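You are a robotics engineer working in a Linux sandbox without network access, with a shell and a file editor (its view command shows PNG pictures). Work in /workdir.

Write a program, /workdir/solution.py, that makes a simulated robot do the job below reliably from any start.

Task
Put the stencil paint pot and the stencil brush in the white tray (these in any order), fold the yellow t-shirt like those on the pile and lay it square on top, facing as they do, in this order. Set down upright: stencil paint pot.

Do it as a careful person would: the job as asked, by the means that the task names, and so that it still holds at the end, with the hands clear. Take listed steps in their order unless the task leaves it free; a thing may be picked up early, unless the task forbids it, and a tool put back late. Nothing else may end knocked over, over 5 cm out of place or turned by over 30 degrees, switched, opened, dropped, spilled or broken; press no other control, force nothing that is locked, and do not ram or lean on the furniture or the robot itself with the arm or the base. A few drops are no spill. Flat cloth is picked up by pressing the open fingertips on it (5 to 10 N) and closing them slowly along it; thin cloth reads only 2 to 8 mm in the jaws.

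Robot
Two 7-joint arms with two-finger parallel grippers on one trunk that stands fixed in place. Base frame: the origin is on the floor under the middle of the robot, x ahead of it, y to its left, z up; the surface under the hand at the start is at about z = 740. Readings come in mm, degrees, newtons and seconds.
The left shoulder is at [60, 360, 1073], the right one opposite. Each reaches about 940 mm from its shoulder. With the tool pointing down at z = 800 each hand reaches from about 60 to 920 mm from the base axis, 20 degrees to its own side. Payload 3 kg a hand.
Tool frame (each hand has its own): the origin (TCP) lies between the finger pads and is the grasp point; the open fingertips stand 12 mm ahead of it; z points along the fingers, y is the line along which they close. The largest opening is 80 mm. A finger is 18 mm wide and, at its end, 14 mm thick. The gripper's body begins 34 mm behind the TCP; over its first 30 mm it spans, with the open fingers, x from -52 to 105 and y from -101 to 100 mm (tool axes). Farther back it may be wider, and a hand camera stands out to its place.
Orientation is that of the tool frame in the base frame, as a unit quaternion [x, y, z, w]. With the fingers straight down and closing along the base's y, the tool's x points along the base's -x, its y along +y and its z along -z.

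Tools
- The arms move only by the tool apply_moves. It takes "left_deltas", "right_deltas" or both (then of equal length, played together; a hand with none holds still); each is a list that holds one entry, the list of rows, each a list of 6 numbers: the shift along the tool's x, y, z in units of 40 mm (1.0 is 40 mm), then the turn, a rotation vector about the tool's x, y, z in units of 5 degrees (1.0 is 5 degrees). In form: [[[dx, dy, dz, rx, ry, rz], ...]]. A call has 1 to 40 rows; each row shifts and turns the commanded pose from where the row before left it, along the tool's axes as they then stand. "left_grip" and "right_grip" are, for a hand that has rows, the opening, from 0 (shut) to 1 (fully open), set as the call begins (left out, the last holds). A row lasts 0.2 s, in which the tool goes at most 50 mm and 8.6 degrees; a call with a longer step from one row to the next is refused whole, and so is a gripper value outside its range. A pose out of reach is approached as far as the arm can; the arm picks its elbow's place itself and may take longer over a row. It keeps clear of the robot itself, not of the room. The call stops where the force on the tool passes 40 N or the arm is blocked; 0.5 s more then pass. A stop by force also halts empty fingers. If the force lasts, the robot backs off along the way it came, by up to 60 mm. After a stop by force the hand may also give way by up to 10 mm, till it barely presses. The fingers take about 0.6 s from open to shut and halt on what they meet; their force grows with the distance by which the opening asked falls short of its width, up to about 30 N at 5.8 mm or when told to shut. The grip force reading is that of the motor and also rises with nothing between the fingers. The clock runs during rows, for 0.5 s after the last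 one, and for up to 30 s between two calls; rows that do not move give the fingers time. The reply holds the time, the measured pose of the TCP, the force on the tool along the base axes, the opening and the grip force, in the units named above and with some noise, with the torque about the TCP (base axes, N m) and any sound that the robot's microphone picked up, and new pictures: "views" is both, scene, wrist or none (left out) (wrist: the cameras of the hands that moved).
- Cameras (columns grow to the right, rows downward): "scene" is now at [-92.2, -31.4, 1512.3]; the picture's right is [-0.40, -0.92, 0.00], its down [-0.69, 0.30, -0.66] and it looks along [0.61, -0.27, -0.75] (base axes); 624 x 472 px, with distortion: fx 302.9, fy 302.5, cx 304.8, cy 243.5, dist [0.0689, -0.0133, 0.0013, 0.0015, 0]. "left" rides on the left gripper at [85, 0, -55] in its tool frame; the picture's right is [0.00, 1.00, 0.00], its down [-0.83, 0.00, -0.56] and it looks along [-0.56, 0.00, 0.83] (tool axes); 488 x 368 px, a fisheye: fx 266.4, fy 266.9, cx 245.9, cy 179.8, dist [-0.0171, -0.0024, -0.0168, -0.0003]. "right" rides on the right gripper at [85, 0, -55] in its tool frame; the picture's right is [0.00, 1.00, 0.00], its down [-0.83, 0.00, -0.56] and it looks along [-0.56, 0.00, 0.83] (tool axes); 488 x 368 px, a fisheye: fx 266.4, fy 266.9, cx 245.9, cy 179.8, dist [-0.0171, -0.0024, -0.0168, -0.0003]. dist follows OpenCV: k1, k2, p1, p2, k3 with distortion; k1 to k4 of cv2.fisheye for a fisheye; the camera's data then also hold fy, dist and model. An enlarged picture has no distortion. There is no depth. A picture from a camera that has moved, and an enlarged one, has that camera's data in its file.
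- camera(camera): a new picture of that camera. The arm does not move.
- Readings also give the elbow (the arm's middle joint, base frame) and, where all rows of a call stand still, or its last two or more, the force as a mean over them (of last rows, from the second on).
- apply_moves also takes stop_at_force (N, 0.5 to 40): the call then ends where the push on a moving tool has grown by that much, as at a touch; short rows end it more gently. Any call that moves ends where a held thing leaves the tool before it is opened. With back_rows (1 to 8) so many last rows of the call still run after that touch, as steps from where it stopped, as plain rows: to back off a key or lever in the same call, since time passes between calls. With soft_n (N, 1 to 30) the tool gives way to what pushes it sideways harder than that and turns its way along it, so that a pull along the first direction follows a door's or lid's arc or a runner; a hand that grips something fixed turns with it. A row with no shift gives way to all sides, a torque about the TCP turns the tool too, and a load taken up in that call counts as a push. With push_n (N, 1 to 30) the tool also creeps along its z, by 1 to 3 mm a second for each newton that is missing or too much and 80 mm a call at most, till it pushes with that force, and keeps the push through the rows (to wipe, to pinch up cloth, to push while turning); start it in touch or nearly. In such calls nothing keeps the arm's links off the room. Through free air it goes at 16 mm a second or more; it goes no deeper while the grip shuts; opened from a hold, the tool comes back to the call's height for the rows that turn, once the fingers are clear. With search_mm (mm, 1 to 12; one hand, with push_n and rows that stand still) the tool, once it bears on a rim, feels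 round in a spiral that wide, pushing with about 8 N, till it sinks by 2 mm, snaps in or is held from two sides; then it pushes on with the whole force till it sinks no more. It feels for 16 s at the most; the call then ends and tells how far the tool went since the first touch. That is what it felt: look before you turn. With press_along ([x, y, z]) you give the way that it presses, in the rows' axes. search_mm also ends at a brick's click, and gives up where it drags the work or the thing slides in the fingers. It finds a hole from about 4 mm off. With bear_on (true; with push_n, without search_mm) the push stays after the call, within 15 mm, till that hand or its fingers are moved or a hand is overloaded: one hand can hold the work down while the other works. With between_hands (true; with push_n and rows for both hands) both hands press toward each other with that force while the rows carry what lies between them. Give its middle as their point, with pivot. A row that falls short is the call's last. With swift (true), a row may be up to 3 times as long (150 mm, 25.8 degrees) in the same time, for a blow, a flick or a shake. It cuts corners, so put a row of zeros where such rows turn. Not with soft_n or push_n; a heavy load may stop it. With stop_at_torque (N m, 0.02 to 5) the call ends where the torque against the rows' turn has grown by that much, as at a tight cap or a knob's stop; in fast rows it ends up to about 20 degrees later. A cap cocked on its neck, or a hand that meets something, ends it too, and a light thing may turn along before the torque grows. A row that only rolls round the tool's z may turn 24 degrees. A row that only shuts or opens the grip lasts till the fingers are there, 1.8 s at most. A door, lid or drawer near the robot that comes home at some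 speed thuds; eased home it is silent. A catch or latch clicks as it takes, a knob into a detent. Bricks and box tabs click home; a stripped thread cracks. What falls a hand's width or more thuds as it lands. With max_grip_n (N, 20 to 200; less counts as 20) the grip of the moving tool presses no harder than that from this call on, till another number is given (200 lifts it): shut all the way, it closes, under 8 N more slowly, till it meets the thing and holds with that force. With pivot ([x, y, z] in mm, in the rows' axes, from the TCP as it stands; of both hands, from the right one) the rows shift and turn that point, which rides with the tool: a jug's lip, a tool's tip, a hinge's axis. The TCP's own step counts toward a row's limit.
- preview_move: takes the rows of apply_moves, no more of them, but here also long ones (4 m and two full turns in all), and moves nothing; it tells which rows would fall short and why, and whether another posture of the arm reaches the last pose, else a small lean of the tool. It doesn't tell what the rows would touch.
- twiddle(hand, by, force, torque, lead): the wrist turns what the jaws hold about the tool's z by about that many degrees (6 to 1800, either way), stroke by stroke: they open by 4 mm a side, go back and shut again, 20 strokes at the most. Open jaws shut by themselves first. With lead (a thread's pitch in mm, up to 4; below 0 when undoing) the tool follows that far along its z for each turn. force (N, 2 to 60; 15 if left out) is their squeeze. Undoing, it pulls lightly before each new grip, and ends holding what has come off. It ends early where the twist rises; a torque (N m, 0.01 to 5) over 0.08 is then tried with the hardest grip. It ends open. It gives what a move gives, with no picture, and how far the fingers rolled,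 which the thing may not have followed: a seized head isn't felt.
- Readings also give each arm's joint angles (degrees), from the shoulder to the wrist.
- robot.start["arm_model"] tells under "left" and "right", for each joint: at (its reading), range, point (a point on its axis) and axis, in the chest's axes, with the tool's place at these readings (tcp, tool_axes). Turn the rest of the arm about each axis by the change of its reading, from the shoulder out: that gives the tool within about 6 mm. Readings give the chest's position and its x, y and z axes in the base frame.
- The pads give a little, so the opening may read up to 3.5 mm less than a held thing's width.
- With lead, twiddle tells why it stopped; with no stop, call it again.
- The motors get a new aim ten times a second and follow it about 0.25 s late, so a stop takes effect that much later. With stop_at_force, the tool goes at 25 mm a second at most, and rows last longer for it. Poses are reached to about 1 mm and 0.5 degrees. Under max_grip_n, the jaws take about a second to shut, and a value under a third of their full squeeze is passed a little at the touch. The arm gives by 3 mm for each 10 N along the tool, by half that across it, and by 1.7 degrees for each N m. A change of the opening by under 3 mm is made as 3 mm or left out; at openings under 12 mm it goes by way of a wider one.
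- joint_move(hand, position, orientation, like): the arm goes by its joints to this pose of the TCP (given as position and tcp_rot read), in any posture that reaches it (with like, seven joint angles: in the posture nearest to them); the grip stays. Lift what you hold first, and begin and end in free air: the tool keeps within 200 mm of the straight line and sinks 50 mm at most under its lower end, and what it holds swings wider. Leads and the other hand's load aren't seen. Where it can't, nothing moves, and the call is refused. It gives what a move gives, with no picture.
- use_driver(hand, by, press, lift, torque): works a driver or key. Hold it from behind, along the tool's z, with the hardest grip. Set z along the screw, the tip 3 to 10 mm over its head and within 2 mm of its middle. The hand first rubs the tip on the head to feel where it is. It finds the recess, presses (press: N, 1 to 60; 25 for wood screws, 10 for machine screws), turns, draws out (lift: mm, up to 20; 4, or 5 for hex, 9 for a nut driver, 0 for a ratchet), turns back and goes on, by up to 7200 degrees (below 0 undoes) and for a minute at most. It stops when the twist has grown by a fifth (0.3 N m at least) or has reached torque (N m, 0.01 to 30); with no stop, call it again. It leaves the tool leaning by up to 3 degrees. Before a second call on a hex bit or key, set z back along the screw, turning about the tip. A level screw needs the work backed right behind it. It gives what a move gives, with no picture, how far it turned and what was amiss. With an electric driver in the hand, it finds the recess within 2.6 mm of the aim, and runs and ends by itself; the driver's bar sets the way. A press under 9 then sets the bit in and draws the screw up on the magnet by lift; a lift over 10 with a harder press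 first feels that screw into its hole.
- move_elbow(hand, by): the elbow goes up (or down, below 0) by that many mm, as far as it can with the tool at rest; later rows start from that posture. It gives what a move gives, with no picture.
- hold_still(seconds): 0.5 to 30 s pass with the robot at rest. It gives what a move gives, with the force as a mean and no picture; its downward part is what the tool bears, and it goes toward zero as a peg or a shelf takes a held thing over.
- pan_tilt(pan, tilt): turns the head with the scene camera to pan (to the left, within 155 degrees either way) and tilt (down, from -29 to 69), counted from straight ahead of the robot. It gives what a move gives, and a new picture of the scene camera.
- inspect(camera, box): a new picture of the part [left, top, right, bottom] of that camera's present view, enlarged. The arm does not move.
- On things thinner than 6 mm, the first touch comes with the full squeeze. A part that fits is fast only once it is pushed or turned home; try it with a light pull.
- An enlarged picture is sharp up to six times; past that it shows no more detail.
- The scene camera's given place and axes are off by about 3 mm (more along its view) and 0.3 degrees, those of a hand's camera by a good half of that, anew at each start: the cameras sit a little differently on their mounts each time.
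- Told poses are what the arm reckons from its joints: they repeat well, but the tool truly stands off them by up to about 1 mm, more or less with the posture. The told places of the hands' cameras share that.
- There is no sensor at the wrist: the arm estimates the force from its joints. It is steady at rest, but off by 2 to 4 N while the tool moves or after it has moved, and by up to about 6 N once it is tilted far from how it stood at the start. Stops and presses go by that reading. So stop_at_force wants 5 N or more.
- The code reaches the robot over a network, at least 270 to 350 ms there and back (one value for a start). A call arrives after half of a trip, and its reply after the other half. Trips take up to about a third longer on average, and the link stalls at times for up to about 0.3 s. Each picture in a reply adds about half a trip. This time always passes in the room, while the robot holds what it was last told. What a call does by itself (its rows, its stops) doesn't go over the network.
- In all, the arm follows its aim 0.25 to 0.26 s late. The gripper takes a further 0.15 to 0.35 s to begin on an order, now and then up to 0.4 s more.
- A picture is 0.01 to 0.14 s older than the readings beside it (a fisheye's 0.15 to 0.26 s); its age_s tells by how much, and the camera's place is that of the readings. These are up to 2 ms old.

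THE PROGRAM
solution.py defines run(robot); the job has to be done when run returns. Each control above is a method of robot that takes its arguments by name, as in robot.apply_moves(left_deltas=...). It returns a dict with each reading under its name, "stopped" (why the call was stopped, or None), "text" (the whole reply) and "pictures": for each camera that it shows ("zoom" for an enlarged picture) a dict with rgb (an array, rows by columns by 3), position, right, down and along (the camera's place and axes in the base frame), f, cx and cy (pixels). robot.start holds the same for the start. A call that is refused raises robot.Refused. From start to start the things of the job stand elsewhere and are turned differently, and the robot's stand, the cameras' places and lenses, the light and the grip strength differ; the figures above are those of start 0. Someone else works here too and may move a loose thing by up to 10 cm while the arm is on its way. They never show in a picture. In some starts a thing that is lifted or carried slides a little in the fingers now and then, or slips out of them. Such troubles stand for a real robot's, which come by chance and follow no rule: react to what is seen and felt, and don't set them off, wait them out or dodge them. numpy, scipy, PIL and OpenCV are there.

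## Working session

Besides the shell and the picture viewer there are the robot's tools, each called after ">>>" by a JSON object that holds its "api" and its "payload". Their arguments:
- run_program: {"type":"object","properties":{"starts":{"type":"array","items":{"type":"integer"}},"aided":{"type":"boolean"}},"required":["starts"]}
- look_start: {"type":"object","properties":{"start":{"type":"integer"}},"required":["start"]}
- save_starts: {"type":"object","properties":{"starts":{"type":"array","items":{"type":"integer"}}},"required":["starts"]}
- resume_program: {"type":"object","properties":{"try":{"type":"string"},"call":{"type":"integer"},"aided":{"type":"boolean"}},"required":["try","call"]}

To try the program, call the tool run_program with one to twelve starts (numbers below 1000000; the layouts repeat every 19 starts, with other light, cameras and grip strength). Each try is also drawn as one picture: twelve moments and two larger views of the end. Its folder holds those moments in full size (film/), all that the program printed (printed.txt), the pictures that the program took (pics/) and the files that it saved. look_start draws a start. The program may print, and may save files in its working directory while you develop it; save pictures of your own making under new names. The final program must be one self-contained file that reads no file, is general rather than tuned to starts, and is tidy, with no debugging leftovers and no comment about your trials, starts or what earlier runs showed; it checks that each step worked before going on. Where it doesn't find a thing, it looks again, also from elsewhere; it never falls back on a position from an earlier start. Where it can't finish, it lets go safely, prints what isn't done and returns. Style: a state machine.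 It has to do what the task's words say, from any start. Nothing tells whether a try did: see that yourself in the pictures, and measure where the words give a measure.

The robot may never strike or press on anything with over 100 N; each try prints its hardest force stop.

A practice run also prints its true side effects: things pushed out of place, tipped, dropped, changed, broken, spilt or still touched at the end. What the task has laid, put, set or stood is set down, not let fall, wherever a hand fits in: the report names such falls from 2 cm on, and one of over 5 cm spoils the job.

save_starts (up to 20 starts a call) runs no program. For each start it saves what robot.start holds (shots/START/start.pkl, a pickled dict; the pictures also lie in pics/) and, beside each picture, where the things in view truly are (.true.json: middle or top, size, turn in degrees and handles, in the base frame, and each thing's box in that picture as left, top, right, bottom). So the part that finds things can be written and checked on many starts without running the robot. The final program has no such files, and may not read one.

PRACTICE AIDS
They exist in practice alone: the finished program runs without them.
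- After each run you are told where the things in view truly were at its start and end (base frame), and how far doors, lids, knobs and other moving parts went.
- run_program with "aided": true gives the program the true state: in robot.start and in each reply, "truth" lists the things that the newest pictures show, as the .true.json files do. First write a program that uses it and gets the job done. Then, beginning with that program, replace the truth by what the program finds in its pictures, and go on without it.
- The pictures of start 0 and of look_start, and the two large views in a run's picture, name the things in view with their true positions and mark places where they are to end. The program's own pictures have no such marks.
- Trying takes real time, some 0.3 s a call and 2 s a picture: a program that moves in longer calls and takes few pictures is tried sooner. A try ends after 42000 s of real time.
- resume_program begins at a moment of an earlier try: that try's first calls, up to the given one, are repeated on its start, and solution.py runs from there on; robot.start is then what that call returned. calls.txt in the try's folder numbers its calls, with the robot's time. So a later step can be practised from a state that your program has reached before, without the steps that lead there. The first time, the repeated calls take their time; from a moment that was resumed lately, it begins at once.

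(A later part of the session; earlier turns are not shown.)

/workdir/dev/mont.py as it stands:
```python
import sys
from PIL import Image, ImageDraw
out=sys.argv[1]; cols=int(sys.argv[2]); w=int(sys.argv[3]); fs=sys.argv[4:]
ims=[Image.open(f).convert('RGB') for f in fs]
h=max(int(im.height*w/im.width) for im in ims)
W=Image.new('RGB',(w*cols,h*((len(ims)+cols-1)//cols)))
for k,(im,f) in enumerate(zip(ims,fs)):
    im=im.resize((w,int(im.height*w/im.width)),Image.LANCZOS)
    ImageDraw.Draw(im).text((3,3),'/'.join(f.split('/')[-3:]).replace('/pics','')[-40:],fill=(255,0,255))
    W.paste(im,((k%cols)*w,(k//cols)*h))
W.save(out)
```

>>> {"api": "run_program", "payload": {"starts": [19,20,21,22,23,24,25,26,27,28,29,30], "aided": true}}

```text
start 19: the program ran to its end; ended at 51 s after 25 calls; force stops 0; side effects: none; picture: runs/007_start19/film.png
truly, at the start (base frame, mm): stencil paint pot middle [577.0, 28.0, 766.0], turned 112.0 degrees; white tray inside top [755.0, 34.0, 744.0], turned -117.0 degrees; stencil brush middle [429.0, -153.0, 782.0], turned -145.0 degrees; yellow t-shirt middle [660.0, -396.0, 742.0], its own corners (two of the hem, then the upper outer ends) [[423.0, -236.0, 742.0], [433.0, -569.0, 742.0], [781.0, -645.0, 743.0], [767.0, -140.0, 743.0]], the middle of its top edge [862.0, -390.0, 742.0], 100% lying open; white tray middle [755.0, 34.0, 760.0], turned -117.0 degrees
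truly, at the end (base frame, mm): stencil paint pot middle [756.0, 70.0, 770.0], turned 112.0 degrees; white tray inside top [755.0, 34.0, 744.0], turned -117.0 degrees; stencil brush middle [725.0, 7.0, 786.0], turned -145.0 degrees; yellow t-shirt middle [660.0, -396.0, 742.0], its own corners (two of the hem, then the upper outer ends) [[423.0, -236.0, 742.0], [433.0, -569.0, 742.0], [781.0, -645.0, 743.0], [767.0, -140.0, 743.0]], the middle of its top edge [862.0, -390.0, 742.0], 100% lying open; white tray middle [755.0, 34.0, 760.0], turned -117.0 degrees; folded yellow t-shirt middle [572.0, -803.0, 771.0], turned -112.0 degrees; folded yellow t-shirt middle [581.0, -799.0, 750.0], turned -115.0 degrees
grip stencil brush t 20.1 wall 69 | l [429.2, -153.9, 808.3] F[-1.1, -0.2, 2.4] gap 23.0 q[51, 36, 4, 108, -4, 36, 57]
ush_lift moved stencil brush [429.0, -153.0, 782.0] [430.0, -152.0, 852.0] 0
lift t 21.4 wall 77 | l [429.5, -152.2, 878.3] F[-1.3, -0.7, -1.2] gap 23.0 q[50, 28, 4, 109, -3, 43, 56]
ush_over moved stencil brush [430.0, -152.0, 852.0] [724.0, 6.0, 851.0] 0
over t 24.2 wall 85 | l [724.0, 5.4, 877.0] F[0.5, -0.9, 1.7] gap 22.9 q[28, 50, 0, 72, 0, 58, 28]
set t 27.6 wall 99 | l [724.5, 6.1, 812.2] F[-1.7, 0.3, 0.4] gap 22.8 q[28, 56, 0, 71, 0, 54, 29]
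ush_done moved stencil brush [724.0, 6.0, 851.0] [725.0, 7.0, 786.0] 0
grip stencil paint pot t 40.2 wall 129 | l [576.8, 28.5, 782.0] F[-0.3, 0.2, 1.5] gap 41.9 q[15, 39, 18, 111, -20, 33, -71]
pot_lift moved stencil paint pot [577.0, 28.0, 766.0] [576.0, 27.0, 836.0] 0
lift t 41.5 wall 136 | l [576.8, 27.9, 852.1] F[-1.5, 0.1, 0.3] gap 41.9 q[12, 31, 22, 113, -17, 40, -74]
pot_over moved stencil paint pot [576.0, 27.0, 836.0] [757.0, 71.0, 837.0] 1
over t 43.8 wall 144 | l [757.4, 71.6, 852.6] F[-2.1, 1.9, -1.1] gap 41.9 q[11, 54, 18, 70, -17, 58, -86]
set t 47.4 wall 157 | l [757.0, 70.5, 785.6] F[0.0, 0.3, 1.4] gap 41.9 q[11, 61, 17, 69, -18, 53, -86]
pot_done moved stencil paint pot [757.0, 71.0, 837.0] [756.0, 70.0, 770.0] 0

start 20: the program ran to its end; ended at 50 s after 25 calls; force stops 0; side effects: none; picture: runs/007_start20/film.png
truly, at the start (base frame, mm): stencil paint pot middle [467.0, 75.0, 766.0], turned 13.0 degrees; white tray inside top [764.0, 139.0, 744.0], turned -107.0 degrees; stencil brush middle [599.0, 117.0, 782.0], turned 178.0 degrees; yellow t-shirt middle [671.0, -241.0, 742.0], its own corners (two of the hem, then the upper outer ends) [[408.0, -131.0, 742.0], [484.0, -456.0, 742.0], [840.0, -460.0, 743.0], [725.0, 31.0, 743.0]], the middle of its top edge [868.0, -194.0, 742.0], 100% lying open; white tray middle [764.0, 139.0, 760.0], turned -107.0 degrees; folded yellow t-shirt middle [540.0, -590.0, 771.0], turned -115.0 degrees
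truly, at the end (base frame, mm): stencil paint pot middle [544.0, 100.0, 766.0], turned 18.0 degrees; white tray inside top [764.0, 139.0, 744.0], turned -107.0 degrees; stencil brush middle [738.0, 107.0, 786.0], turned 178.0 degrees; yellow t-shirt middle [671.0, -241.0, 742.0], its own corners (two of the hem, then the upper outer ends) [[408.0, -131.0, 742.0], [484.0, -456.0, 742.0], [840.0, -460.0, 743.0], [725.0, 31.0, 743.0]], the middle of its top edge [868.0, -194.0, 742.0], 100% lying open; white tray middle [764.0, 139.0, 760.0], turned -107.0 degrees; folded yellow t-shirt middle [540.0, -590.0, 771.0], turned -115.0 degrees; folded yellow t-shirt middle [549.0, -585.0, 750.0], turned -118.0 degrees
grip stencil brush t 20.1 wall 63 | l [598.5, 117.0, 807.5] F[-0.5, 0.1, -1.3] gap 23.2 q[20, 31, 4, 118, -4, 31, 27]
ush_lift moved stencil brush [599.0, 117.0, 782.0] [599.0, 117.0, 853.0] 0
lift t 21.5 wall 68 | l [598.9, 117.0, 878.6] F[-0.2, 0.4, -2.4] gap 23.2 q[20, 23, 5, 118, -3, 39, 26]
ush_over moved stencil brush [599.0, 117.0, 853.0] [739.0, 107.0, 852.0] 0
over t 23.4 wall 74 | l [739.1, 107.0, 877.7] F[-1.5, -0.9, -0.9] gap 23.2 q[18, 44, 4, 82, -3, 54, 22]
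set t 26.9 wall 82 | l [739.2, 106.7, 811.5] F[-1.2, -0.3, -0.5] gap 23.2 q[18, 50, 3, 82, -3, 48, 22]
ush_done moved stencil brush [739.0, 107.0, 852.0] [738.0, 107.0, 786.0] 0
grip stencil paint pot t 39.8 wall 120 | l [467.7, 75.8, 781.5] F[-1.5, 0.2, -0.8] gap 41.6 q[14, 26, 17, 136, -22, 20, -56]
pot_lift moved stencil paint pot [467.0, 75.0, 766.0] [466.0, 74.0, 837.0] 0
lift t 41.2 wall 127 | l [466.5, 74.1, 852.2] F[-0.9, -0.6, -2.1] gap 41.6 q[9, 16, 24, 138, -13, 29, -62]
   STOPPED stopped in row 5 (left hand): the held thing left the tool; the commanded pose is now the measured one
   NOTE stopped in row 5 (left hand): the held thing left the tool; the commanded pose is now the measured one
pot_over moved stencil paint pot [466.0, 74.0, 837.0] [544.0, 100.0, 766.0] 0
over t 43.0 wall 133 | l [619.5, 128.3, 851.8] F[-1.8, -0.4, -0.5] gap 2.8 q[4, 29, 19, 115, -16, 39, -74]
set t 46.8 wall 143 | l [759.4, 176.6, 777.6] F[-0.6, -0.3, -0.6] gap 0.0 q[3, 55, 15, 80, -17, 47, -83]

start 21: the program ran to its end; ended at 53 s after 25 calls; force stops 0; side effects: none; picture: runs/007_start21/film.png
truly, at the start (base frame, mm): stencil paint pot middle [426.0, 58.0, 766.0], turned -70.0 degrees; white tray inside top [802.0, 237.0, 744.0], turned -57.0 degrees; stencil brush middle [573.0, 248.0, 782.0], turned -64.0 degrees; yellow t-shirt middle [731.0, -197.0, 742.0], its own corners (two of the hem, then the upper outer ends) [[465.0, -95.0, 742.0], [550.0, -417.0, 742.0], [906.0, -412.0, 743.0], [777.0, 76.0, 743.0]], the middle of its top edge [927.0, -145.0, 742.0], 100% lying open
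truly, at the end (base frame, mm): stencil paint pot middle [769.0, 267.0, 770.0], turned -70.0 degrees; white tray inside top [802.0, 237.0, 744.0], turned -57.0 degrees; stencil brush middle [807.0, 208.0, 786.0], turned -64.0 degrees; yellow t-shirt middle [731.0, -197.0, 742.0], its own corners (two of the hem, then the upper outer ends) [[465.0, -95.0, 742.0], [550.0, -417.0, 742.0], [906.0, -412.0, 743.0], [777.0, 76.0, 743.0]], the middle of its top edge [927.0, -145.0, 742.0], 100% lying open; white tray middle [802.0, 237.0, 760.0], turned -57.0 degrees; folded yellow t-shirt middle [610.0, -667.0, 771.0], turned -104.0 degrees; folded yellow t-shirt middle [620.0, -667.0, 750.0], turned -107.0 degrees
grip stencil brush t 19.6 wall 57 | l [573.1, 247.5, 808.4] F[3.3, 0.0, 1.5] gap 23.0 q[9, 24, 3, 132, -3, 25, 14]
ush_lift moved stencil brush [573.0, 248.0, 782.0] [573.0, 249.0, 851.0] 0
lift t 21.7 wall 63 | l [572.9, 248.4, 877.1] F[1.8, 1.3, 1.5] gap 23.0 q[8, 14, 4, 133, -2, 33, 14]
ush_over moved stencil brush [573.0, 249.0, 851.0] [808.0, 207.0, 851.0] 0
over t 23.9 wall 71 | l [808.3, 206.9, 877.2] F[2.0, -0.9, 0.6] gap 23.0 q[10, 52, 3, 67, -3, 61, 13]
set t 27.2 wall 80 | l [808.9, 207.4, 812.6] F[0.3, 0.9, 0.1] gap 23.0 q[10, 59, 3, 66, -3, 56, 13]
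ush_done moved stencil brush [808.0, 207.0, 851.0] [807.0, 208.0, 786.0] 0
grip stencil paint pot t 39.6 wall 116 | l [426.6, 59.4, 781.3] F[2.4, 0.9, 3.4] gap 41.4 q[23, 24, 14, 140, -18, 18, -4]
pot_lift moved stencil paint pot [426.0, 58.0, 766.0] [426.0, 56.0, 837.0] 0
lift t 40.9 wall 124 | l [426.3, 57.2, 852.5] F[3.2, 1.6, 1.6] gap 41.4 q[18, 12, 20, 142, -10, 27, -10]
pot_over moved stencil paint pot [426.0, 56.0, 837.0] [769.0, 265.0, 835.0] 0
over t 44.9 wall 139 | l [768.5, 266.3, 850.1] F[-0.2, 0.6, -0.5] gap 41.4 q[-1, 45, 10, 85, -9, 51, -45]
set t 48.9 wall 153 | l [768.8, 267.9, 785.4] F[2.9, 0.8, 1.2] gap 41.4 q[0, 52, 9, 84, -11, 45, -44]
pot_done moved stencil paint pot [769.0, 265.0, 835.0] [769.0, 267.0, 770.0] 0

start 22: the program ran to its end; ended at 48 s after 25 calls; force stops 0; side effects: none; picture: runs/007_start22/film.png
truly, at the start (base frame, mm): stencil paint pot middle [471.0, 50.0, 766.0], turned -8.0 degrees; white tray inside top [819.0, 114.0, 744.0], turned -71.0 degrees; stencil brush middle [609.0, 90.0, 782.0], turned -15.0 degrees; yellow t-shirt middle [678.0, -316.0, 742.0], its own corners (two of the hem, then the upper outer ends) [[430.0, -176.0, 742.0], [466.0, -507.0, 742.0], [820.0, -555.0, 743.0], [764.0, -53.0, 743.0]], the middle of its top edge [880.0, -294.0, 742.0], 100% lying open; white tray middle [819.0, 114.0, 760.0], turned -71.0 degrees
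truly, at the end (base frame, mm): stencil paint pot middle [794.0, 151.0, 770.0], turned -8.0 degrees; white tray inside top [819.0, 114.0, 744.0], turned -71.0 degrees; stencil brush middle [816.0, 82.0, 786.0], turned -15.0 degrees; yellow t-shirt middle [678.0, -316.0, 742.0], its own corners (two of the hem, then the upper outer ends) [[430.0, -176.0, 742.0], [466.0, -507.0, 742.0], [820.0, -555.0, 743.0], [764.0, -53.0, 743.0]], the middle of its top edge [880.0, -294.0, 742.0], 100% lying open; white tray middle [819.0, 114.0, 760.0], turned -71.0 degrees; folded yellow t-shirt middle [781.0, -737.0, 771.0], turned -92.0 degrees
grip stencil brush t 18.1 wall 54 | l [609.3, 90.4, 807.2] F[-0.5, 1.0, 1.4] gap 23.2 q[18, 34, 8, 113, -8, 34, 32]
ush_lift moved stencil brush [609.0, 90.0, 782.0] [609.0, 90.0, 853.0] 0
lift t 19.4 wall 60 | l [609.1, 90.1, 878.5] F[-1.3, 0.5, -0.8] gap 23.2 q[17, 26, 9, 114, -6, 41, 30]
ush_over moved stencil brush [609.0, 90.0, 853.0] [817.0, 82.0, 851.0] 0
over t 22.0 wall 71 | l [817.0, 82.2, 876.7] F[-0.3, 0.0, -0.4] gap 23.2 q[18, 72, 6, 32, -6, 76, 22]
   NOTE left hand out of reach, approached as far as the arm can: row 4 (row 4: the arm is stretched; short by 5.0 mm and 0.0 degrees)
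   short left [816.  83. 812.   0.   0.   0.] wanted [817.  83. 804.   0.   0.   0.]
set t 25.5 wall 82 | l [815.6, 82.8, 811.6] F[-1.0, 0.3, 1.1] gap 23.2 q[19, 79, 4, 27, -4, 73, 21]
ush_done moved stencil brush [817.0, 82.0, 851.0] [816.0, 82.0, 786.0] 0
grip stencil paint pot t 37.2 wall 111 | l [470.8, 50.4, 782.0] F[-0.6, 1.6, 1.3] gap 41.9 q[24, 27, 12, 133, -14, 21, -24]
pot_lift moved stencil paint pot [471.0, 50.0, 766.0] [471.0, 50.0, 836.0] 0
lift t 38.6 wall 116 | l [471.1, 50.4, 852.3] F[-0.4, 0.6, -1.2] gap 41.9 q[20, 17, 16, 134, -9, 30, -28]
pot_over moved stencil paint pot [471.0, 50.0, 836.0] [794.0, 150.0, 837.0] 0
over t 41.4 wall 127 | l [794.3, 150.5, 853.3] F[-2.3, 0.0, 0.5] gap 41.9 q[9, 55, 10, 67, -10, 59, -51]
set t 44.7 wall 139 | l [793.7, 151.2, 785.9] F[-2.2, 0.1, 1.1] gap 41.9 q[10, 62, 9, 65, -10, 54, -51]
pot_done moved stencil paint pot [794.0, 150.0, 837.0] [794.0, 151.0, 770.0] 0

start 23: the program ran to its end; ended at 52 s after 25 calls; force stops 0; side effects: tee brush was dropped, not set down; stencil brush was let fall 8 cm into its place; picture: runs/007_start23/film.png
truly, at the start (base frame, mm): stencil paint pot middle [642.0, 59.0, 766.0], turned -145.0 degrees; white tray inside top [805.0, 196.0, 744.0], turned -98.0 degrees; stencil brush middle [578.0, 274.0, 782.0], turned -46.0 degrees; yellow t-shirt middle [657.0, -246.0, 742.0], its own corners (two of the hem, then the upper outer ends) [[425.0, -80.0, 742.0], [426.0, -413.0, 742.0], [772.0, -498.0, 743.0], [771.0, 7.0, 743.0]], the middle of its top edge [860.0, -246.0, 742.0], 100% lying open; white tray middle [805.0, 196.0, 760.0], turned -98.0 degrees
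truly, at the end (base frame, mm): stencil paint pot middle [795.0, 234.0, 770.0], turned -145.0 degrees; white tray inside top [805.0, 196.0, 744.0], turned -98.0 degrees; stencil brush middle [570.0, 190.0, 753.0], turned -5.0 degrees; yellow t-shirt middle [657.0, -246.0, 742.0], its own corners (two of the hem, then the upper outer ends) [[425.0, -80.0, 742.0], [426.0, -413.0, 742.0], [772.0, -498.0, 743.0], [771.0, 7.0, 743.0]], the middle of its top edge [860.0, -246.0, 742.0], 100% lying open; white tray middle [805.0, 196.0, 760.0], turned -98.0 degrees; folded yellow t-shirt middle [690.0, -726.0, 771.0], turned -63.0 degrees; folded yellow t-shirt middle [696.0, -721.0, 750.0], turned -66.0 degrees
grip stencil brush t 20.6 wall 57 | l [577.5, 273.6, 808.2] F[-0.2, -1.2, -1.6] gap 23.0 q[4, 24, 5, 132, -5, 25, 13]
   STOPPED stopped in row 2 (left hand): the held thing left the tool; the commanded pose is now the measured one
   NOTE stopped in row 2 (left hand): the held thing left the tool; the commanded pose is now the measured one
ush_lift moved stencil brush [578.0, 274.0, 782.0] [570.0, 189.0, 758.0] 99
lift t 22.1 wall 65 | l [577.9, 274.2, 877.7] F[-1.7, -0.5, -1.9] gap 0.0 q[3, 14, 6, 132, -3, 34, 11]
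ush_over moved stencil brush [570.0, 189.0, 758.0] [570.0, 190.0, 753.0] 91
over t 25.1 wall 72 | l [784.7, 162.3, 878.7] F[0.0, -0.8, -0.7] gap 0.0 q[11, 49, 6, 72, -5, 59, 18]
set t 29.3 wall 80 | l [785.2, 162.6, 804.1] F[0.1, -0.1, 0.0] gap 0.0 q[11, 57, 5, 71, -5, 53, 18]
grip stencil paint pot t 42.1 wall 111 | l [642.6, 58.5, 782.3] F[0.4, -0.1, -0.2] gap 41.8 q[8, 45, 20, 100, -23, 39, -56]
pot_lift moved stencil paint pot [642.0, 59.0, 766.0] [641.0, 59.0, 836.0] 0
lift t 43.4 wall 116 | l [641.5, 58.3, 851.7] F[0.9, -1.0, -1.5] gap 41.8 q[6, 37, 23, 103, -20, 44, -58]
pot_over moved stencil paint pot [641.0, 59.0, 836.0] [795.0, 235.0, 837.0] 0
over t 45.6 wall 122 | l [795.3, 233.6, 853.3] F[0.2, -1.0, -0.8] gap 41.8 q[-4, 52, 20, 74, -18, 56, -79]
set t 48.9 wall 134 | l [795.1, 233.1, 786.6] F[-0.2, -0.8, -0.8] gap 41.8 q[-3, 59, 18, 72, -20, 52, -79]
pot_done moved stencil paint pot [795.0, 235.0, 837.0] [795.0, 234.0, 770.0] 0

start 24: the program ran to its end; ended at 48 s after 25 calls; force stops 0; side effects: none; picture: runs/007_start24/film.png
truly, at the start (base frame, mm): stencil paint pot middle [559.0, 21.0, 766.0], turned 111.0 degrees; white tray inside top [725.0, 159.0, 744.0], turned -73.0 degrees; stencil brush middle [583.0, 368.0, 782.0], turned -22.0 degrees; yellow t-shirt middle [788.0, -217.0, 742.0], its own corners (two of the hem, then the upper outer ends) [[534.0, -88.0, 742.0], [585.0, -417.0, 742.0], [940.0, -449.0, 743.0], [862.0, 49.0, 743.0]], the middle of its top edge [989.0, -186.0, 742.0], 100% lying open; white tray middle [725.0, 159.0, 760.0], turned -73.0 degrees; folded yellow t-shirt middle [624.0, -537.0, 771.0], turned -100.0 degrees; folded yellow t-shirt middle [634.0, -540.0, 750.0], turned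 -103.0 degrees
truly, at the end (base frame, mm): stencil paint pot middle [701.0, 196.0, 770.0], turned 111.0 degrees; white tray inside top [725.0, 159.0, 744.0], turned -73.0 degrees; stencil brush middle [721.0, 127.0, 786.0], turned -22.0 degrees; yellow t-shirt middle [788.0, -217.0, 742.0], its own corners (two of the hem, then the upper outer ends) [[534.0, -88.0, 742.0], [585.0, -417.0, 742.0], [940.0, -449.0, 743.0], [862.0, 49.0, 743.0]], the middle of its top edge [989.0, -186.0, 742.0], 100% lying open; white tray middle [725.0, 159.0, 760.0], turned -73.0 degrees; folded yellow t-shirt middle [624.0, -537.0, 771.0], turned -100.0 degrees; folded yellow t-shirt middle [634.0, -540.0, 750.0], turned -103.0 degrees
grip stencil brush t 19.1 wall 49 | l [583.1, 368.1, 808.6] F[2.7, -0.7, 0.5] gap 23.5 q[-2, 23, 1, 132, 0, 24, 0]
ush_lift moved stencil brush [583.0, 368.0, 782.0] [582.0, 368.0, 851.0] 0
lift t 20.4 wall 53 | l [582.5, 368.1, 877.6] F[3.3, 0.0, -0.5] gap 23.2 q[-2, 14, 1, 133, 0, 33, -1]
ush_over moved stencil brush [582.0, 368.0, 851.0] [722.0, 127.0, 851.0] 0
over t 22.7 wall 59 | l [721.9, 126.7, 877.4] F[1.0, -0.4, -0.3] gap 23.2 q[16, 40, 5, 90, -4, 51, 22]
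set t 26.0 wall 69 | l [722.6, 126.8, 812.7] F[1.7, 0.6, 0.3] gap 23.2 q[16, 46, 4, 89, -4, 45, 22]
ush_done moved stencil brush [722.0, 127.0, 851.0] [721.0, 127.0, 786.0] 0
grip stencil paint pot t 37.4 wall 98 | l [559.6, 21.3, 781.6] F[-0.7, -0.7, 1.5] gap 42.0 q[18, 37, 16, 114, -18, 31, -27]
pot_lift moved stencil paint pot [559.0, 21.0, 766.0] [559.0, 21.0, 837.0] 0
lift t 38.8 wall 104 | l [558.8, 21.1, 852.2] F[1.8, 0.9, -0.5] gap 42.0 q[16, 29, 19, 115, -15, 38, -29]
pot_over moved stencil paint pot [559.0, 21.0, 837.0] [700.0, 196.0, 837.0] 0
over t 41.0 wall 111 | l [700.2, 195.8, 852.6] F[0.5, -0.4, -0.1] gap 42.0 q[0, 36, 15, 102, -13, 44, -50]
set t 44.2 wall 121 | l [701.0, 195.8, 785.5] F[1.3, 0.6, 0.1] gap 42.0 q[2, 44, 14, 100, -15, 38, -50]
pot_done moved stencil paint pot [700.0, 196.0, 837.0] [701.0, 196.0, 770.0] 0

start 25: the program ran to its end; ended at 47 s after 25 calls; force stops 0; side effects: none; picture: runs/007_start25/film.png
truly, at the start (base frame, mm): stencil paint pot middle [473.0, 173.0, 766.0], turned -66.0 degrees; white tray inside top [731.0, 85.0, 744.0], turned -172.0 degrees; stencil brush middle [592.0, 1.0, 782.0], turned 94.0 degrees; yellow t-shirt middle [687.0, -309.0, 742.0], its own corners (two of the hem, then the upper outer ends) [[444.0, -161.0, 742.0], [469.0, -493.0, 742.0], [821.0, -552.0, 743.0], [783.0, -49.0, 743.0]], the middle of its top edge [890.0, -294.0, 742.0], 100% lying open; white tray middle [731.0, 85.0, 760.0], turned -172.0 degrees
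truly, at the end (base frame, mm): stencil paint pot middle [683.0, 86.0, 770.0], turned -67.0 degrees; white tray inside top [731.0, 85.0, 744.0], turned -172.0 degrees; stencil brush middle [756.0, 96.0, 786.0], turned 95.0 degrees; yellow t-shirt middle [687.0, -309.0, 742.0], its own corners (two of the hem, then the upper outer ends) [[444.0, -161.0, 742.0], [469.0, -493.0, 742.0], [821.0, -552.0, 743.0], [783.0, -49.0, 743.0]], the middle of its top edge [890.0, -294.0, 742.0], 100% lying open; white tray middle [731.0, 85.0, 760.0], turned -172.0 degrees; folded yellow t-shirt middle [729.0, -769.0, 771.0], turned -103.0 degrees; folded yellow t-shirt middle [739.0, -770.0, 750.0], turned -106.0 degrees
grip stencil brush t 18.6 wall 56 | l [592.0, 1.4, 807.7] F[1.3, -0.6, -0.2] gap 23.2 q[25, 38, 9, 106, -8, 37, 39]
ush_lift moved stencil brush [592.0, 1.0, 782.0] [592.0, 2.0, 852.0] 1
lift t 19.9 wall 61 | l [591.5, 1.2, 878.0] F[1.6, -0.9, -1.0] gap 23.2 q[25, 30, 10, 106, -7, 44, 39]
ush_over moved stencil brush [592.0, 2.0, 852.0] [756.0, 96.0, 852.0] 1
over t 22.0 wall 71 | l [755.4, 96.0, 877.9] F[0.4, -0.2, 0.3] gap 23.2 q[16, 48, 7, 76, -6, 57, 24]
set t 25.5 wall 81 | l [755.7, 95.8, 811.4] F[-0.1, 1.1, 0.0] gap 23.2 q[16, 54, 6, 74, -6, 52, 24]
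ush_done moved stencil brush [756.0, 96.0, 852.0] [756.0, 96.0, 786.0] 0
grip stencil paint pot t 36.6 wall 109 | l [473.3, 173.6, 781.7] F[0.0, -0.8, 1.2] gap 41.9 q[18, 21, 5, 145, -8, 14, 38]
pot_lift moved stencil paint pot [473.0, 173.0, 766.0] [472.0, 173.0, 837.0] 0
lift t 37.8 wall 115 | l [472.9, 172.7, 852.7] F[-0.2, -1.1, -0.8] gap 41.9 q[15, 9, 9, 146, -2, 25, 34]
pot_over moved stencil paint pot [472.0, 173.0, 837.0] [683.0, 86.0, 836.0] 0
over t 40.2 wall 123 | l [683.7, 85.9, 851.3] F[0.6, -0.4, 0.1] gap 41.9 q[18, 39, 6, 96, -6, 46, 35]
set t 43.5 wall 135 | l [683.8, 85.8, 785.6] F[0.6, -1.0, 1.5] gap 41.9 q[19, 46, 6, 95, -6, 40, 35]
pot_done moved stencil paint pot [683.0, 86.0, 836.0] [683.0, 86.0, 770.0] 0

start 26: the program ran to its end; ended at 49 s after 25 calls; force stops 0; side effects: none; picture: runs/007_start26/film.png
truly, at the start (base frame, mm): stencil paint pot middle [657.0, 348.0, 766.0], turned 115.0 degrees; white tray inside top [799.0, 147.0, 744.0], turned 121.0 degrees; stencil brush middle [608.0, 134.0, 782.0], turned 122.0 degrees; yellow t-shirt middle [626.0, -244.0, 742.0], its own corners (two of the hem, then the upper outer ends) [[379.0, -102.0, 742.0], [413.0, -434.0, 742.0], [766.0, -483.0, 743.0], [714.0, 19.0, 743.0]], the middle of its top edge [828.0, -223.0, 742.0], 100% lying open; white tray middle [799.0, 147.0, 760.0], turned 121.0 degrees
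truly, at the end (base frame, mm): stencil paint pot middle [767.0, 180.0, 770.0], turned 114.0 degrees; white tray inside top [799.0, 147.0, 744.0], turned 121.0 degrees; stencil brush middle [804.0, 119.0, 786.0], turned 122.0 degrees; yellow t-shirt middle [626.0, -244.0, 742.0], its own corners (two of the hem, then the upper outer ends) [[379.0, -102.0, 742.0], [413.0, -434.0, 742.0], [766.0, -483.0, 743.0], [714.0, 19.0, 743.0]], the middle of its top edge [828.0, -223.0, 742.0], 100% lying open; white tray middle [799.0, 147.0, 760.0], turned 121.0 degrees; folded yellow t-shirt middle [524.0, -647.0, 771.0], turned -83.0 degrees; folded yellow t-shirt middle [536.0, -638.0, 750.0], turned -86.0 degrees
grip stencil brush t 18.0 wall 58 | l [608.0, 134.2, 807.6] F[0.2, 0.1, 0.9] gap 23.2 q[14, 32, 8, 117, -8, 32, 28]
ush_lift moved stencil brush [608.0, 134.0, 782.0] [608.0, 134.0, 853.0] 0
lift t 19.2 wall 65 | l [607.3, 133.6, 878.3] F[0.8, -0.8, -0.5] gap 23.2 q[13, 23, 9, 118, -6, 39, 26]
ush_over moved stencil brush [608.0, 134.0, 853.0] [805.0, 119.0, 852.0] 0
over t 21.3 wall 74 | l [805.0, 118.7, 877.7] F[-0.8, 0.7, 0.9] gap 23.2 q[14, 58, 7, 57, -6, 65, 20]
set t 24.8 wall 87 | l [804.3, 119.2, 811.4] F[0.9, 0.0, 1.9] gap 23.0 q[14, 64, 6, 56, -6, 61, 20]
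ush_done moved stencil brush [805.0, 119.0, 852.0] [804.0, 119.0, 786.0] 0
grip stencil paint pot t 37.9 wall 121 | l [656.9, 348.1, 781.6] F[-0.3, 1.0, 1.6] gap 41.6 q[-10, 36, 11, 115, -13, 30, -49]
pot_lift moved stencil paint pot [657.0, 348.0, 766.0] [656.0, 348.0, 837.0] 0
lift t 39.4 wall 127 | l [656.4, 348.3, 852.3] F[-0.1, -0.5, -0.9] gap 41.6 q[-12, 27, 14, 117, -10, 37, -51]
pot_over moved stencil paint pot [656.0, 348.0, 837.0] [767.0, 180.0, 837.0] 0
over t 41.6 wall 137 | l [767.5, 179.9, 852.7] F[0.0, 2.0, 1.0] gap 41.6 q[4, 48, 14, 80, -13, 53, -38]
set t 45.0 wall 147 | l [766.6, 180.4, 785.6] F[2.2, -0.2, 2.5] gap 41.6 q[5, 55, 12, 79, -14, 48, -38]
pot_done moved stencil paint pot [767.0, 180.0, 837.0] [767.0, 180.0, 770.0] 0

start 27: the program ran to its end; ended at 45 s after 25 calls; force stops 0; side effects: none; picture: runs/007_start27/film.png
truly, at the start (base frame, mm): stencil paint pot middle [432.0, -70.0, 766.0], turned -68.0 degrees; white tray inside top [739.0, 61.0, 744.0], turned -83.0 degrees; stencil brush middle [530.0, 246.0, 782.0], turned 38.0 degrees; yellow t-shirt middle [743.0, -323.0, 742.0], its own corners (two of the hem, then the upper outer ends) [[504.0, -168.0, 742.0], [520.0, -501.0, 742.0], [870.0, -570.0, 743.0], [846.0, -66.0, 743.0]], the middle of its top edge [946.0, -314.0, 742.0], 100% lying open; white tray middle [739.0, 61.0, 760.0], turned -83.0 degrees
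truly, at the end (base frame, mm): stencil paint pot middle [721.0, 100.0, 770.0], turned -68.0 degrees; white tray inside top [739.0, 61.0, 744.0], turned -83.0 degrees; stencil brush middle [730.0, 29.0, 786.0], turned 38.0 degrees; yellow t-shirt middle [743.0, -323.0, 742.0], its own corners (two of the hem, then the upper outer ends) [[504.0, -168.0, 742.0], [520.0, -501.0, 742.0], [870.0, -570.0, 743.0], [846.0, -66.0, 743.0]], the middle of its top edge [946.0, -314.0, 742.0], 100% lying open; white tray middle [739.0, 61.0, 760.0], turned -83.0 degrees; folded yellow t-shirt middle [616.0, -688.0, 771.0], turned -95.0 degrees; folded yellow t-shirt middle [626.0, -690.0, 750.0], turned -98.0 degrees
grip stencil brush t 16.8 wall 59 | l [530.1, 246.2, 807.9] F[-1.1, 0.9, 1.0] gap 23.0 q[8, 19, 5, 140, -4, 21, 17]
ush_lift moved stencil brush [530.0, 246.0, 782.0] [530.0, 246.0, 852.0] 0
lift t 18.0 wall 65 | l [530.4, 246.7, 878.0] F[-0.2, -0.5, 0.3] gap 23.0 q[7, 9, 6, 141, -2, 31, 15]
ush_over moved stencil brush [530.0, 246.0, 852.0] [729.0, 28.0, 852.0] 0
over t 20.6 wall 73 | l [729.3, 28.3, 878.0] F[-0.7, 2.0, -0.8] gap 23.0 q[21, 49, 7, 74, -7, 58, 30]
set t 23.8 wall 87 | l [730.0, 29.1, 812.1] F[-0.2, 1.4, 0.0] gap 23.0 q[22, 55, 7, 73, -7, 52, 30]
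ush_done moved stencil brush [729.0, 28.0, 852.0] [730.0, 29.0, 786.0] 0
grip stencil paint pot t 35.1 wall 119 | l [432.4, -69.0, 782.5] F[-0.6, 0.9, 0.8] gap 41.6 q[27, 34, 20, 121, -24, 29, -17]
pot_lift moved stencil paint pot [432.0, -70.0, 766.0] [432.0, -71.0, 834.0] 0
lift t 36.3 wall 124 | l [432.4, -69.5, 851.1] F[-0.8, -0.8, -0.9] gap 41.6 q[23, 25, 25, 123, -19, 35, -21]
pot_over moved stencil paint pot [432.0, -71.0, 834.0] [721.0, 98.0, 836.0] 1
over t 39.0 wall 133 | l [721.4, 99.1, 852.7] F[-1.2, 0.0, -1.0] gap 41.6 q[6, 45, 19, 87, -17, 50, -52]
set t 42.0 wall 144 | l [721.1, 101.2, 786.8] F[-1.6, 1.0, -0.2] gap 41.6 q[8, 52, 17, 85, -19, 46, -52]
pot_done moved stencil paint pot [721.0, 98.0, 836.0] [721.0, 100.0, 770.0] 0

start 28: the program ran to its end; ended at 52 s after 25 calls; force stops 0; side effects: none; picture: runs/007_start28/film.png
truly, at the start (base frame, mm): stencil paint pot middle [481.0, 235.0, 766.0], turned -61.0 degrees; white tray inside top [711.0, 219.0, 744.0], turned -81.0 degrees; stencil brush middle [418.0, 282.0, 782.0], turned -26.0 degrees; yellow t-shirt middle [649.0, -182.0, 742.0], its own corners (two of the hem, then the upper outer ends) [[415.0, -19.0, 742.0], [420.0, -351.0, 742.0], [767.0, -432.0, 743.0], [759.0, 72.0, 743.0]], the middle of its top edge [852.0, -179.0, 742.0], 100% lying open; white tray middle [711.0, 219.0, 760.0], turned -81.0 degrees
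truly, at the end (base frame, mm): stencil paint pot middle [690.0, 256.0, 770.0], turned -61.0 degrees; white tray inside top [711.0, 219.0, 744.0], turned -81.0 degrees; stencil brush middle [428.0, 218.0, 753.0], turned 9.0 degrees; yellow t-shirt middle [649.0, -182.0, 742.0], its own corners (two of the hem, then the upper outer ends) [[415.0, -19.0, 742.0], [420.0, -351.0, 742.0], [767.0, -432.0, 743.0], [759.0, 72.0, 743.0]], the middle of its top edge [852.0, -179.0, 742.0], 100% lying open; white tray middle [711.0, 219.0, 760.0], turned -81.0 degrees; folded yellow t-shirt middle [693.0, -669.0, 771.0], turned -56.0 degrees; folded yellow t-shirt middle [697.0, -664.0, 750.0], turned -58.0 degrees
grip stencil brush t 21.1 wall 65 | l [417.6, 282.3, 807.8] F[-1.4, -0.5, -1.6] gap 23.0 q[6, 8, 6, 161, -4, 11, 15]
   STOPPED stopped in row 2 (left hand): the held thing left the tool; the commanded pose is now the measured one
   NOTE stopped in row 2 (left hand): the held thing left the tool; the commanded pose is now the measured one
ush_lift moved stencil brush [418.0, 282.0, 782.0] [429.0, 217.0, 757.0] 88
lift t 22.4 wall 71 | l [418.2, 281.5, 878.1] F[-1.1, -0.7, -2.0] gap 0.0 q[5, -8, 8, 163, 3, 25, 10]
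ush_over moved stencil brush [429.0, 217.0, 757.0] [428.0, 218.0, 753.0] 91
over t 25.0 wall 77 | l [702.1, 184.8, 878.4] F[-1.5, -0.3, -1.2] gap 0.0 q[9, 34, 7, 100, -5, 47, 18]
set t 28.3 wall 85 | l [702.1, 184.5, 804.1] F[-0.9, -1.6, -0.4] gap 0.0 q[10, 42, 6, 99, -6, 40, 19]
grip stencil paint pot t 40.0 wall 117 | l [480.6, 234.9, 782.0] F[-0.7, -0.5, 0.7] gap 42.1 q[3, 20, 11, 147, -16, 14, -53]
pot_lift moved stencil paint pot [481.0, 235.0, 766.0] [482.0, 236.0, 836.0] 0
lift t 41.9 wall 126 | l [482.7, 235.9, 852.0] F[-2.3, -1.2, -1.5] gap 42.1 q[-3, 8, 18, 149, -6, 24, -61]
pot_over moved stencil paint pot [482.0, 236.0, 836.0] [690.0, 255.0, 836.0] 0
over t 44.9 wall 136 | l [690.3, 255.2, 852.2] F[-0.6, -0.1, -2.2] gap 42.1 q[-3, 33, 13, 107, -11, 41, -65]
set t 48.0 wall 148 | l [691.4, 255.3, 785.7] F[-1.6, -0.6, -0.9] gap 42.1 q[-2, 41, 12, 105, -13, 35, -64]
pot_done moved stencil paint pot [690.0, 255.0, 836.0] [690.0, 256.0, 770.0] 0

start 29: the program ran to its end; ended at 46 s after 25 calls; force stops 0; side effects: none; picture: runs/007_start29/film.png
truly, at the start (base frame, mm): stencil paint pot middle [502.0, 141.0, 766.0], turned -115.0 degrees; white tray inside top [725.0, 143.0, 744.0], turned -78.0 degrees; stencil brush middle [563.0, 131.0, 782.0], turned 163.0 degrees; yellow t-shirt middle [666.0, -267.0, 742.0], its own corners (two of the hem, then the upper outer ends) [[406.0, -150.0, 742.0], [473.0, -476.0, 742.0], [829.0, -491.0, 743.0], [726.0, 3.0, 743.0]], the middle of its top edge [865.0, -226.0, 742.0], 100% lying open; white tray middle [725.0, 143.0, 760.0], turned -78.0 degrees
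truly, at the end (base frame, mm): stencil paint pot middle [430.0, 197.0, 766.0], turned -109.0 degrees; white tray inside top [725.0, 143.0, 744.0], turned -78.0 degrees; stencil brush middle [720.0, 111.0, 786.0], turned 162.0 degrees; yellow t-shirt middle [666.0, -267.0, 742.0], its own corners (two of the hem, then the upper outer ends) [[406.0, -150.0, 742.0], [473.0, -476.0, 742.0], [829.0, -491.0, 743.0], [726.0, 3.0, 743.0]], the middle of its top edge [865.0, -226.0, 742.0], 100% lying open; white tray middle [725.0, 143.0, 760.0], turned -78.0 degrees; folded yellow t-shirt middle [554.0, -647.0, 771.0], turned -58.0 degrees; folded yellow t-shirt middle [560.0, -642.0, 750.0], turned -60.0 degrees
grip stencil brush t 16.1 wall 54 | l [562.0, 130.6, 807.8] F[0.2, 0.3, 0.5] gap 23.2 q[17, 27, 7, 126, -7, 28, 29]
ush_lift moved stencil brush [563.0, 131.0, 782.0] [565.0, 132.0, 852.0] 0
lift t 17.3 wall 60 | l [564.0, 131.3, 878.0] F[-0.3, -0.9, -0.3] gap 23.2 q[16, 18, 8, 127, -4, 36, 28]
ush_over moved stencil brush [565.0, 132.0, 852.0] [719.0, 111.0, 854.0] 0
over t 19.8 wall 67 | l [718.3, 110.7, 879.2] F[-0.2, -0.1, -0.1] gap 23.2 q[15, 40, 6, 89, -5, 51, 24]
set t 23.2 wall 79 | l [719.0, 110.5, 811.6] F[-1.3, 0.8, 0.6] gap 23.2 q[16, 47, 6, 88, -6, 45, 24]
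ush_done moved stencil brush [719.0, 111.0, 854.0] [720.0, 111.0, 786.0] 0
pot_near moved stencil paint pot [502.0, 141.0, 766.0] [459.0, 172.0, 766.0] 0
pot_at moved stencil paint pot [459.0, 172.0, 766.0] [427.0, 194.0, 766.0] 0
grip stencil paint pot t 35.3 wall 116 | l [459.3, 172.7, 781.8] F[-0.6, 0.4, -0.6] gap 0.0 q[8, 20, 13, 146, -19, 15, -39]
pot_lift moved stencil paint pot [427.0, 194.0, 766.0] [430.0, 197.0, 766.0] 0
lift t 36.6 wall 120 | l [459.2, 172.5, 851.3] F[-1.9, 0.2, -1.4] gap 0.0 q[2, 8, 22, 149, -6, 24, -49]
over t 39.0 wall 127 | l [703.4, 180.5, 853.1] F[-0.6, 1.0, -0.1] gap 0.0 q[2, 38, 15, 99, -13, 45, -54]
set t 42.1 wall 134 | l [703.3, 181.2, 777.5] F[-1.2, 0.8, 1.7] gap 0.0 q[3, 46, 13, 98, -16, 38, -53]

start 30: the program ran to its end; ended at 50 s after 25 calls; force stops 0; side effects: none; picture: runs/007_start30/film.png
truly, at the start (base frame, mm): stencil paint pot middle [639.0, 10.0, 766.0], turned 168.0 degrees; white tray inside top [767.0, 199.0, 744.0], turned -112.0 degrees; stencil brush middle [508.0, 241.0, 782.0], turned 101.0 degrees; yellow t-shirt middle [696.0, -222.0, 742.0], its own corners (two of the hem, then the upper outer ends) [[440.0, -97.0, 742.0], [496.0, -425.0, 742.0], [852.0, -451.0, 743.0], [767.0, 46.0, 743.0]], the middle of its top edge [896.0, -187.0, 742.0], 100% lying open; white tray middle [767.0, 199.0, 760.0], turned -112.0 degrees
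truly, at the end (base frame, mm): stencil paint pot middle [765.0, 236.0, 770.0], turned 169.0 degrees; white tray inside top [767.0, 199.0, 744.0], turned -112.0 degrees; stencil brush middle [776.0, 198.0, 757.0], turned 133.0 degrees; yellow t-shirt middle [696.0, -222.0, 742.0], its own corners (two of the hem, then the upper outer ends) [[440.0, -97.0, 742.0], [496.0, -425.0, 742.0], [852.0, -451.0, 743.0], [767.0, 46.0, 743.0]], the middle of its top edge [896.0, -187.0, 742.0], 100% lying open; white tray middle [767.0, 199.0, 760.0], turned -112.0 degrees; folded yellow t-shirt middle [625.0, -636.0, 771.0], turned -76.0 degrees; folded yellow t-shirt middle [635.0, -624.0, 750.0], turned -79.0 degrees
grip stencil brush t 19.2 wall 61 | l [508.1, 241.2, 808.0] F[0.3, 1.9, -1.8] gap 23.2 q[8, 17, 6, 144, -5, 19, 18]
ush_lift moved stencil brush [508.0, 241.0, 782.0] [508.0, 241.0, 851.0] 0
lift t 20.4 wall 67 | l [507.9, 241.2, 877.5] F[1.4, 1.0, -2.4] gap 23.2 q[7, 6, 7, 144, -2, 30, 16]
ush_over moved stencil brush [508.0, 241.0, 851.0] [738.0, 166.0, 853.0] 0
over t 23.0 wall 78 | l [737.7, 166.2, 878.9] F[-0.4, 1.2, -1.0] gap 23.2 q[11, 40, 6, 89, -5, 51, 18]
set t 26.2 wall 87 | l [738.3, 166.9, 811.8] F[0.9, 0.6, 0.3] gap 23.2 q[12, 47, 5, 88, -5, 45, 19]
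ush_done moved stencil brush [738.0, 166.0, 853.0] [738.0, 167.0, 786.0] 0
grip stencil paint pot t 38.9 wall 119 | l [638.6, 9.8, 781.0] F[0.9, 1.3, -1.5] gap 41.3 q[11, 49, 22, 95, -26, 42, -66]
pot_lift moved stencil paint pot [639.0, 10.0, 766.0] [639.0, 11.0, 837.0] 0
lift t 40.5 wall 125 | l [638.7, 10.0, 852.0] F[0.6, 3.3, -1.4] gap 41.3 q[9, 41, 26, 97, -22, 48, -68]
pot_over moved stencil paint pot [639.0, 11.0, 837.0] [766.0, 234.0, 837.0] 0
pot_over moved stencil brush [738.0, 167.0, 786.0] [776.0, 198.0, 757.0] 91
over t 43.0 wall 132 | l [766.1, 233.0, 852.1] F[1.2, 1.0, -1.0] gap 41.3 q[-7, 47, 22, 85, -20, 52, -91]
set t 46.3 wall 142 | l [764.9, 234.5, 785.1] F[-0.4, 1.3, -1.3] gap 41.3 q[-6, 54, 20, 83, -22, 47, -90]
pot_done moved stencil paint pot [766.0, 234.0, 837.0] [765.0, 236.0, 770.0] 0
```

```bash
cd /workdir; ls runs/007_start23/pics/*.png | xargs -n1 basename | tr '\n' ' '; python3 dev/mont.py pics/m.png 4 400 runs/007_start23/pics/0{05,06,07,09}_left.png runs/007_start28/pics/0{05,06,07,09}_left.png runs/007_start24/pics/0{05,06,07,09}_left.png 2>&1 | tail -1
```

```text
000_left.png 000_right.png 000_scene.png 001_scene.png 002_left.png 002_right.png 002_scene.png 003_left.png 003_right.png 004_right.png 007_left.png 009_left.png 010_left.png 013_left.png 014_left.png 019_left.png 021_left.png 022_left.png 024_left.png 026_left.png 028_left.png 033_left.png FileNotFoundError: [Errno 2] No such file or directory: 'runs/007_start23/pics/005_left.png'
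```

```bash
cd /workdir; for s in 23 28 24; do ls runs/007_start$s/pics/*_left.png | sed -n '4,8p'; done > /tmp/l; python3 dev/mont.py pics/m.png 5 380 $(cat /tmp/l)
```

```text
(no output)
```

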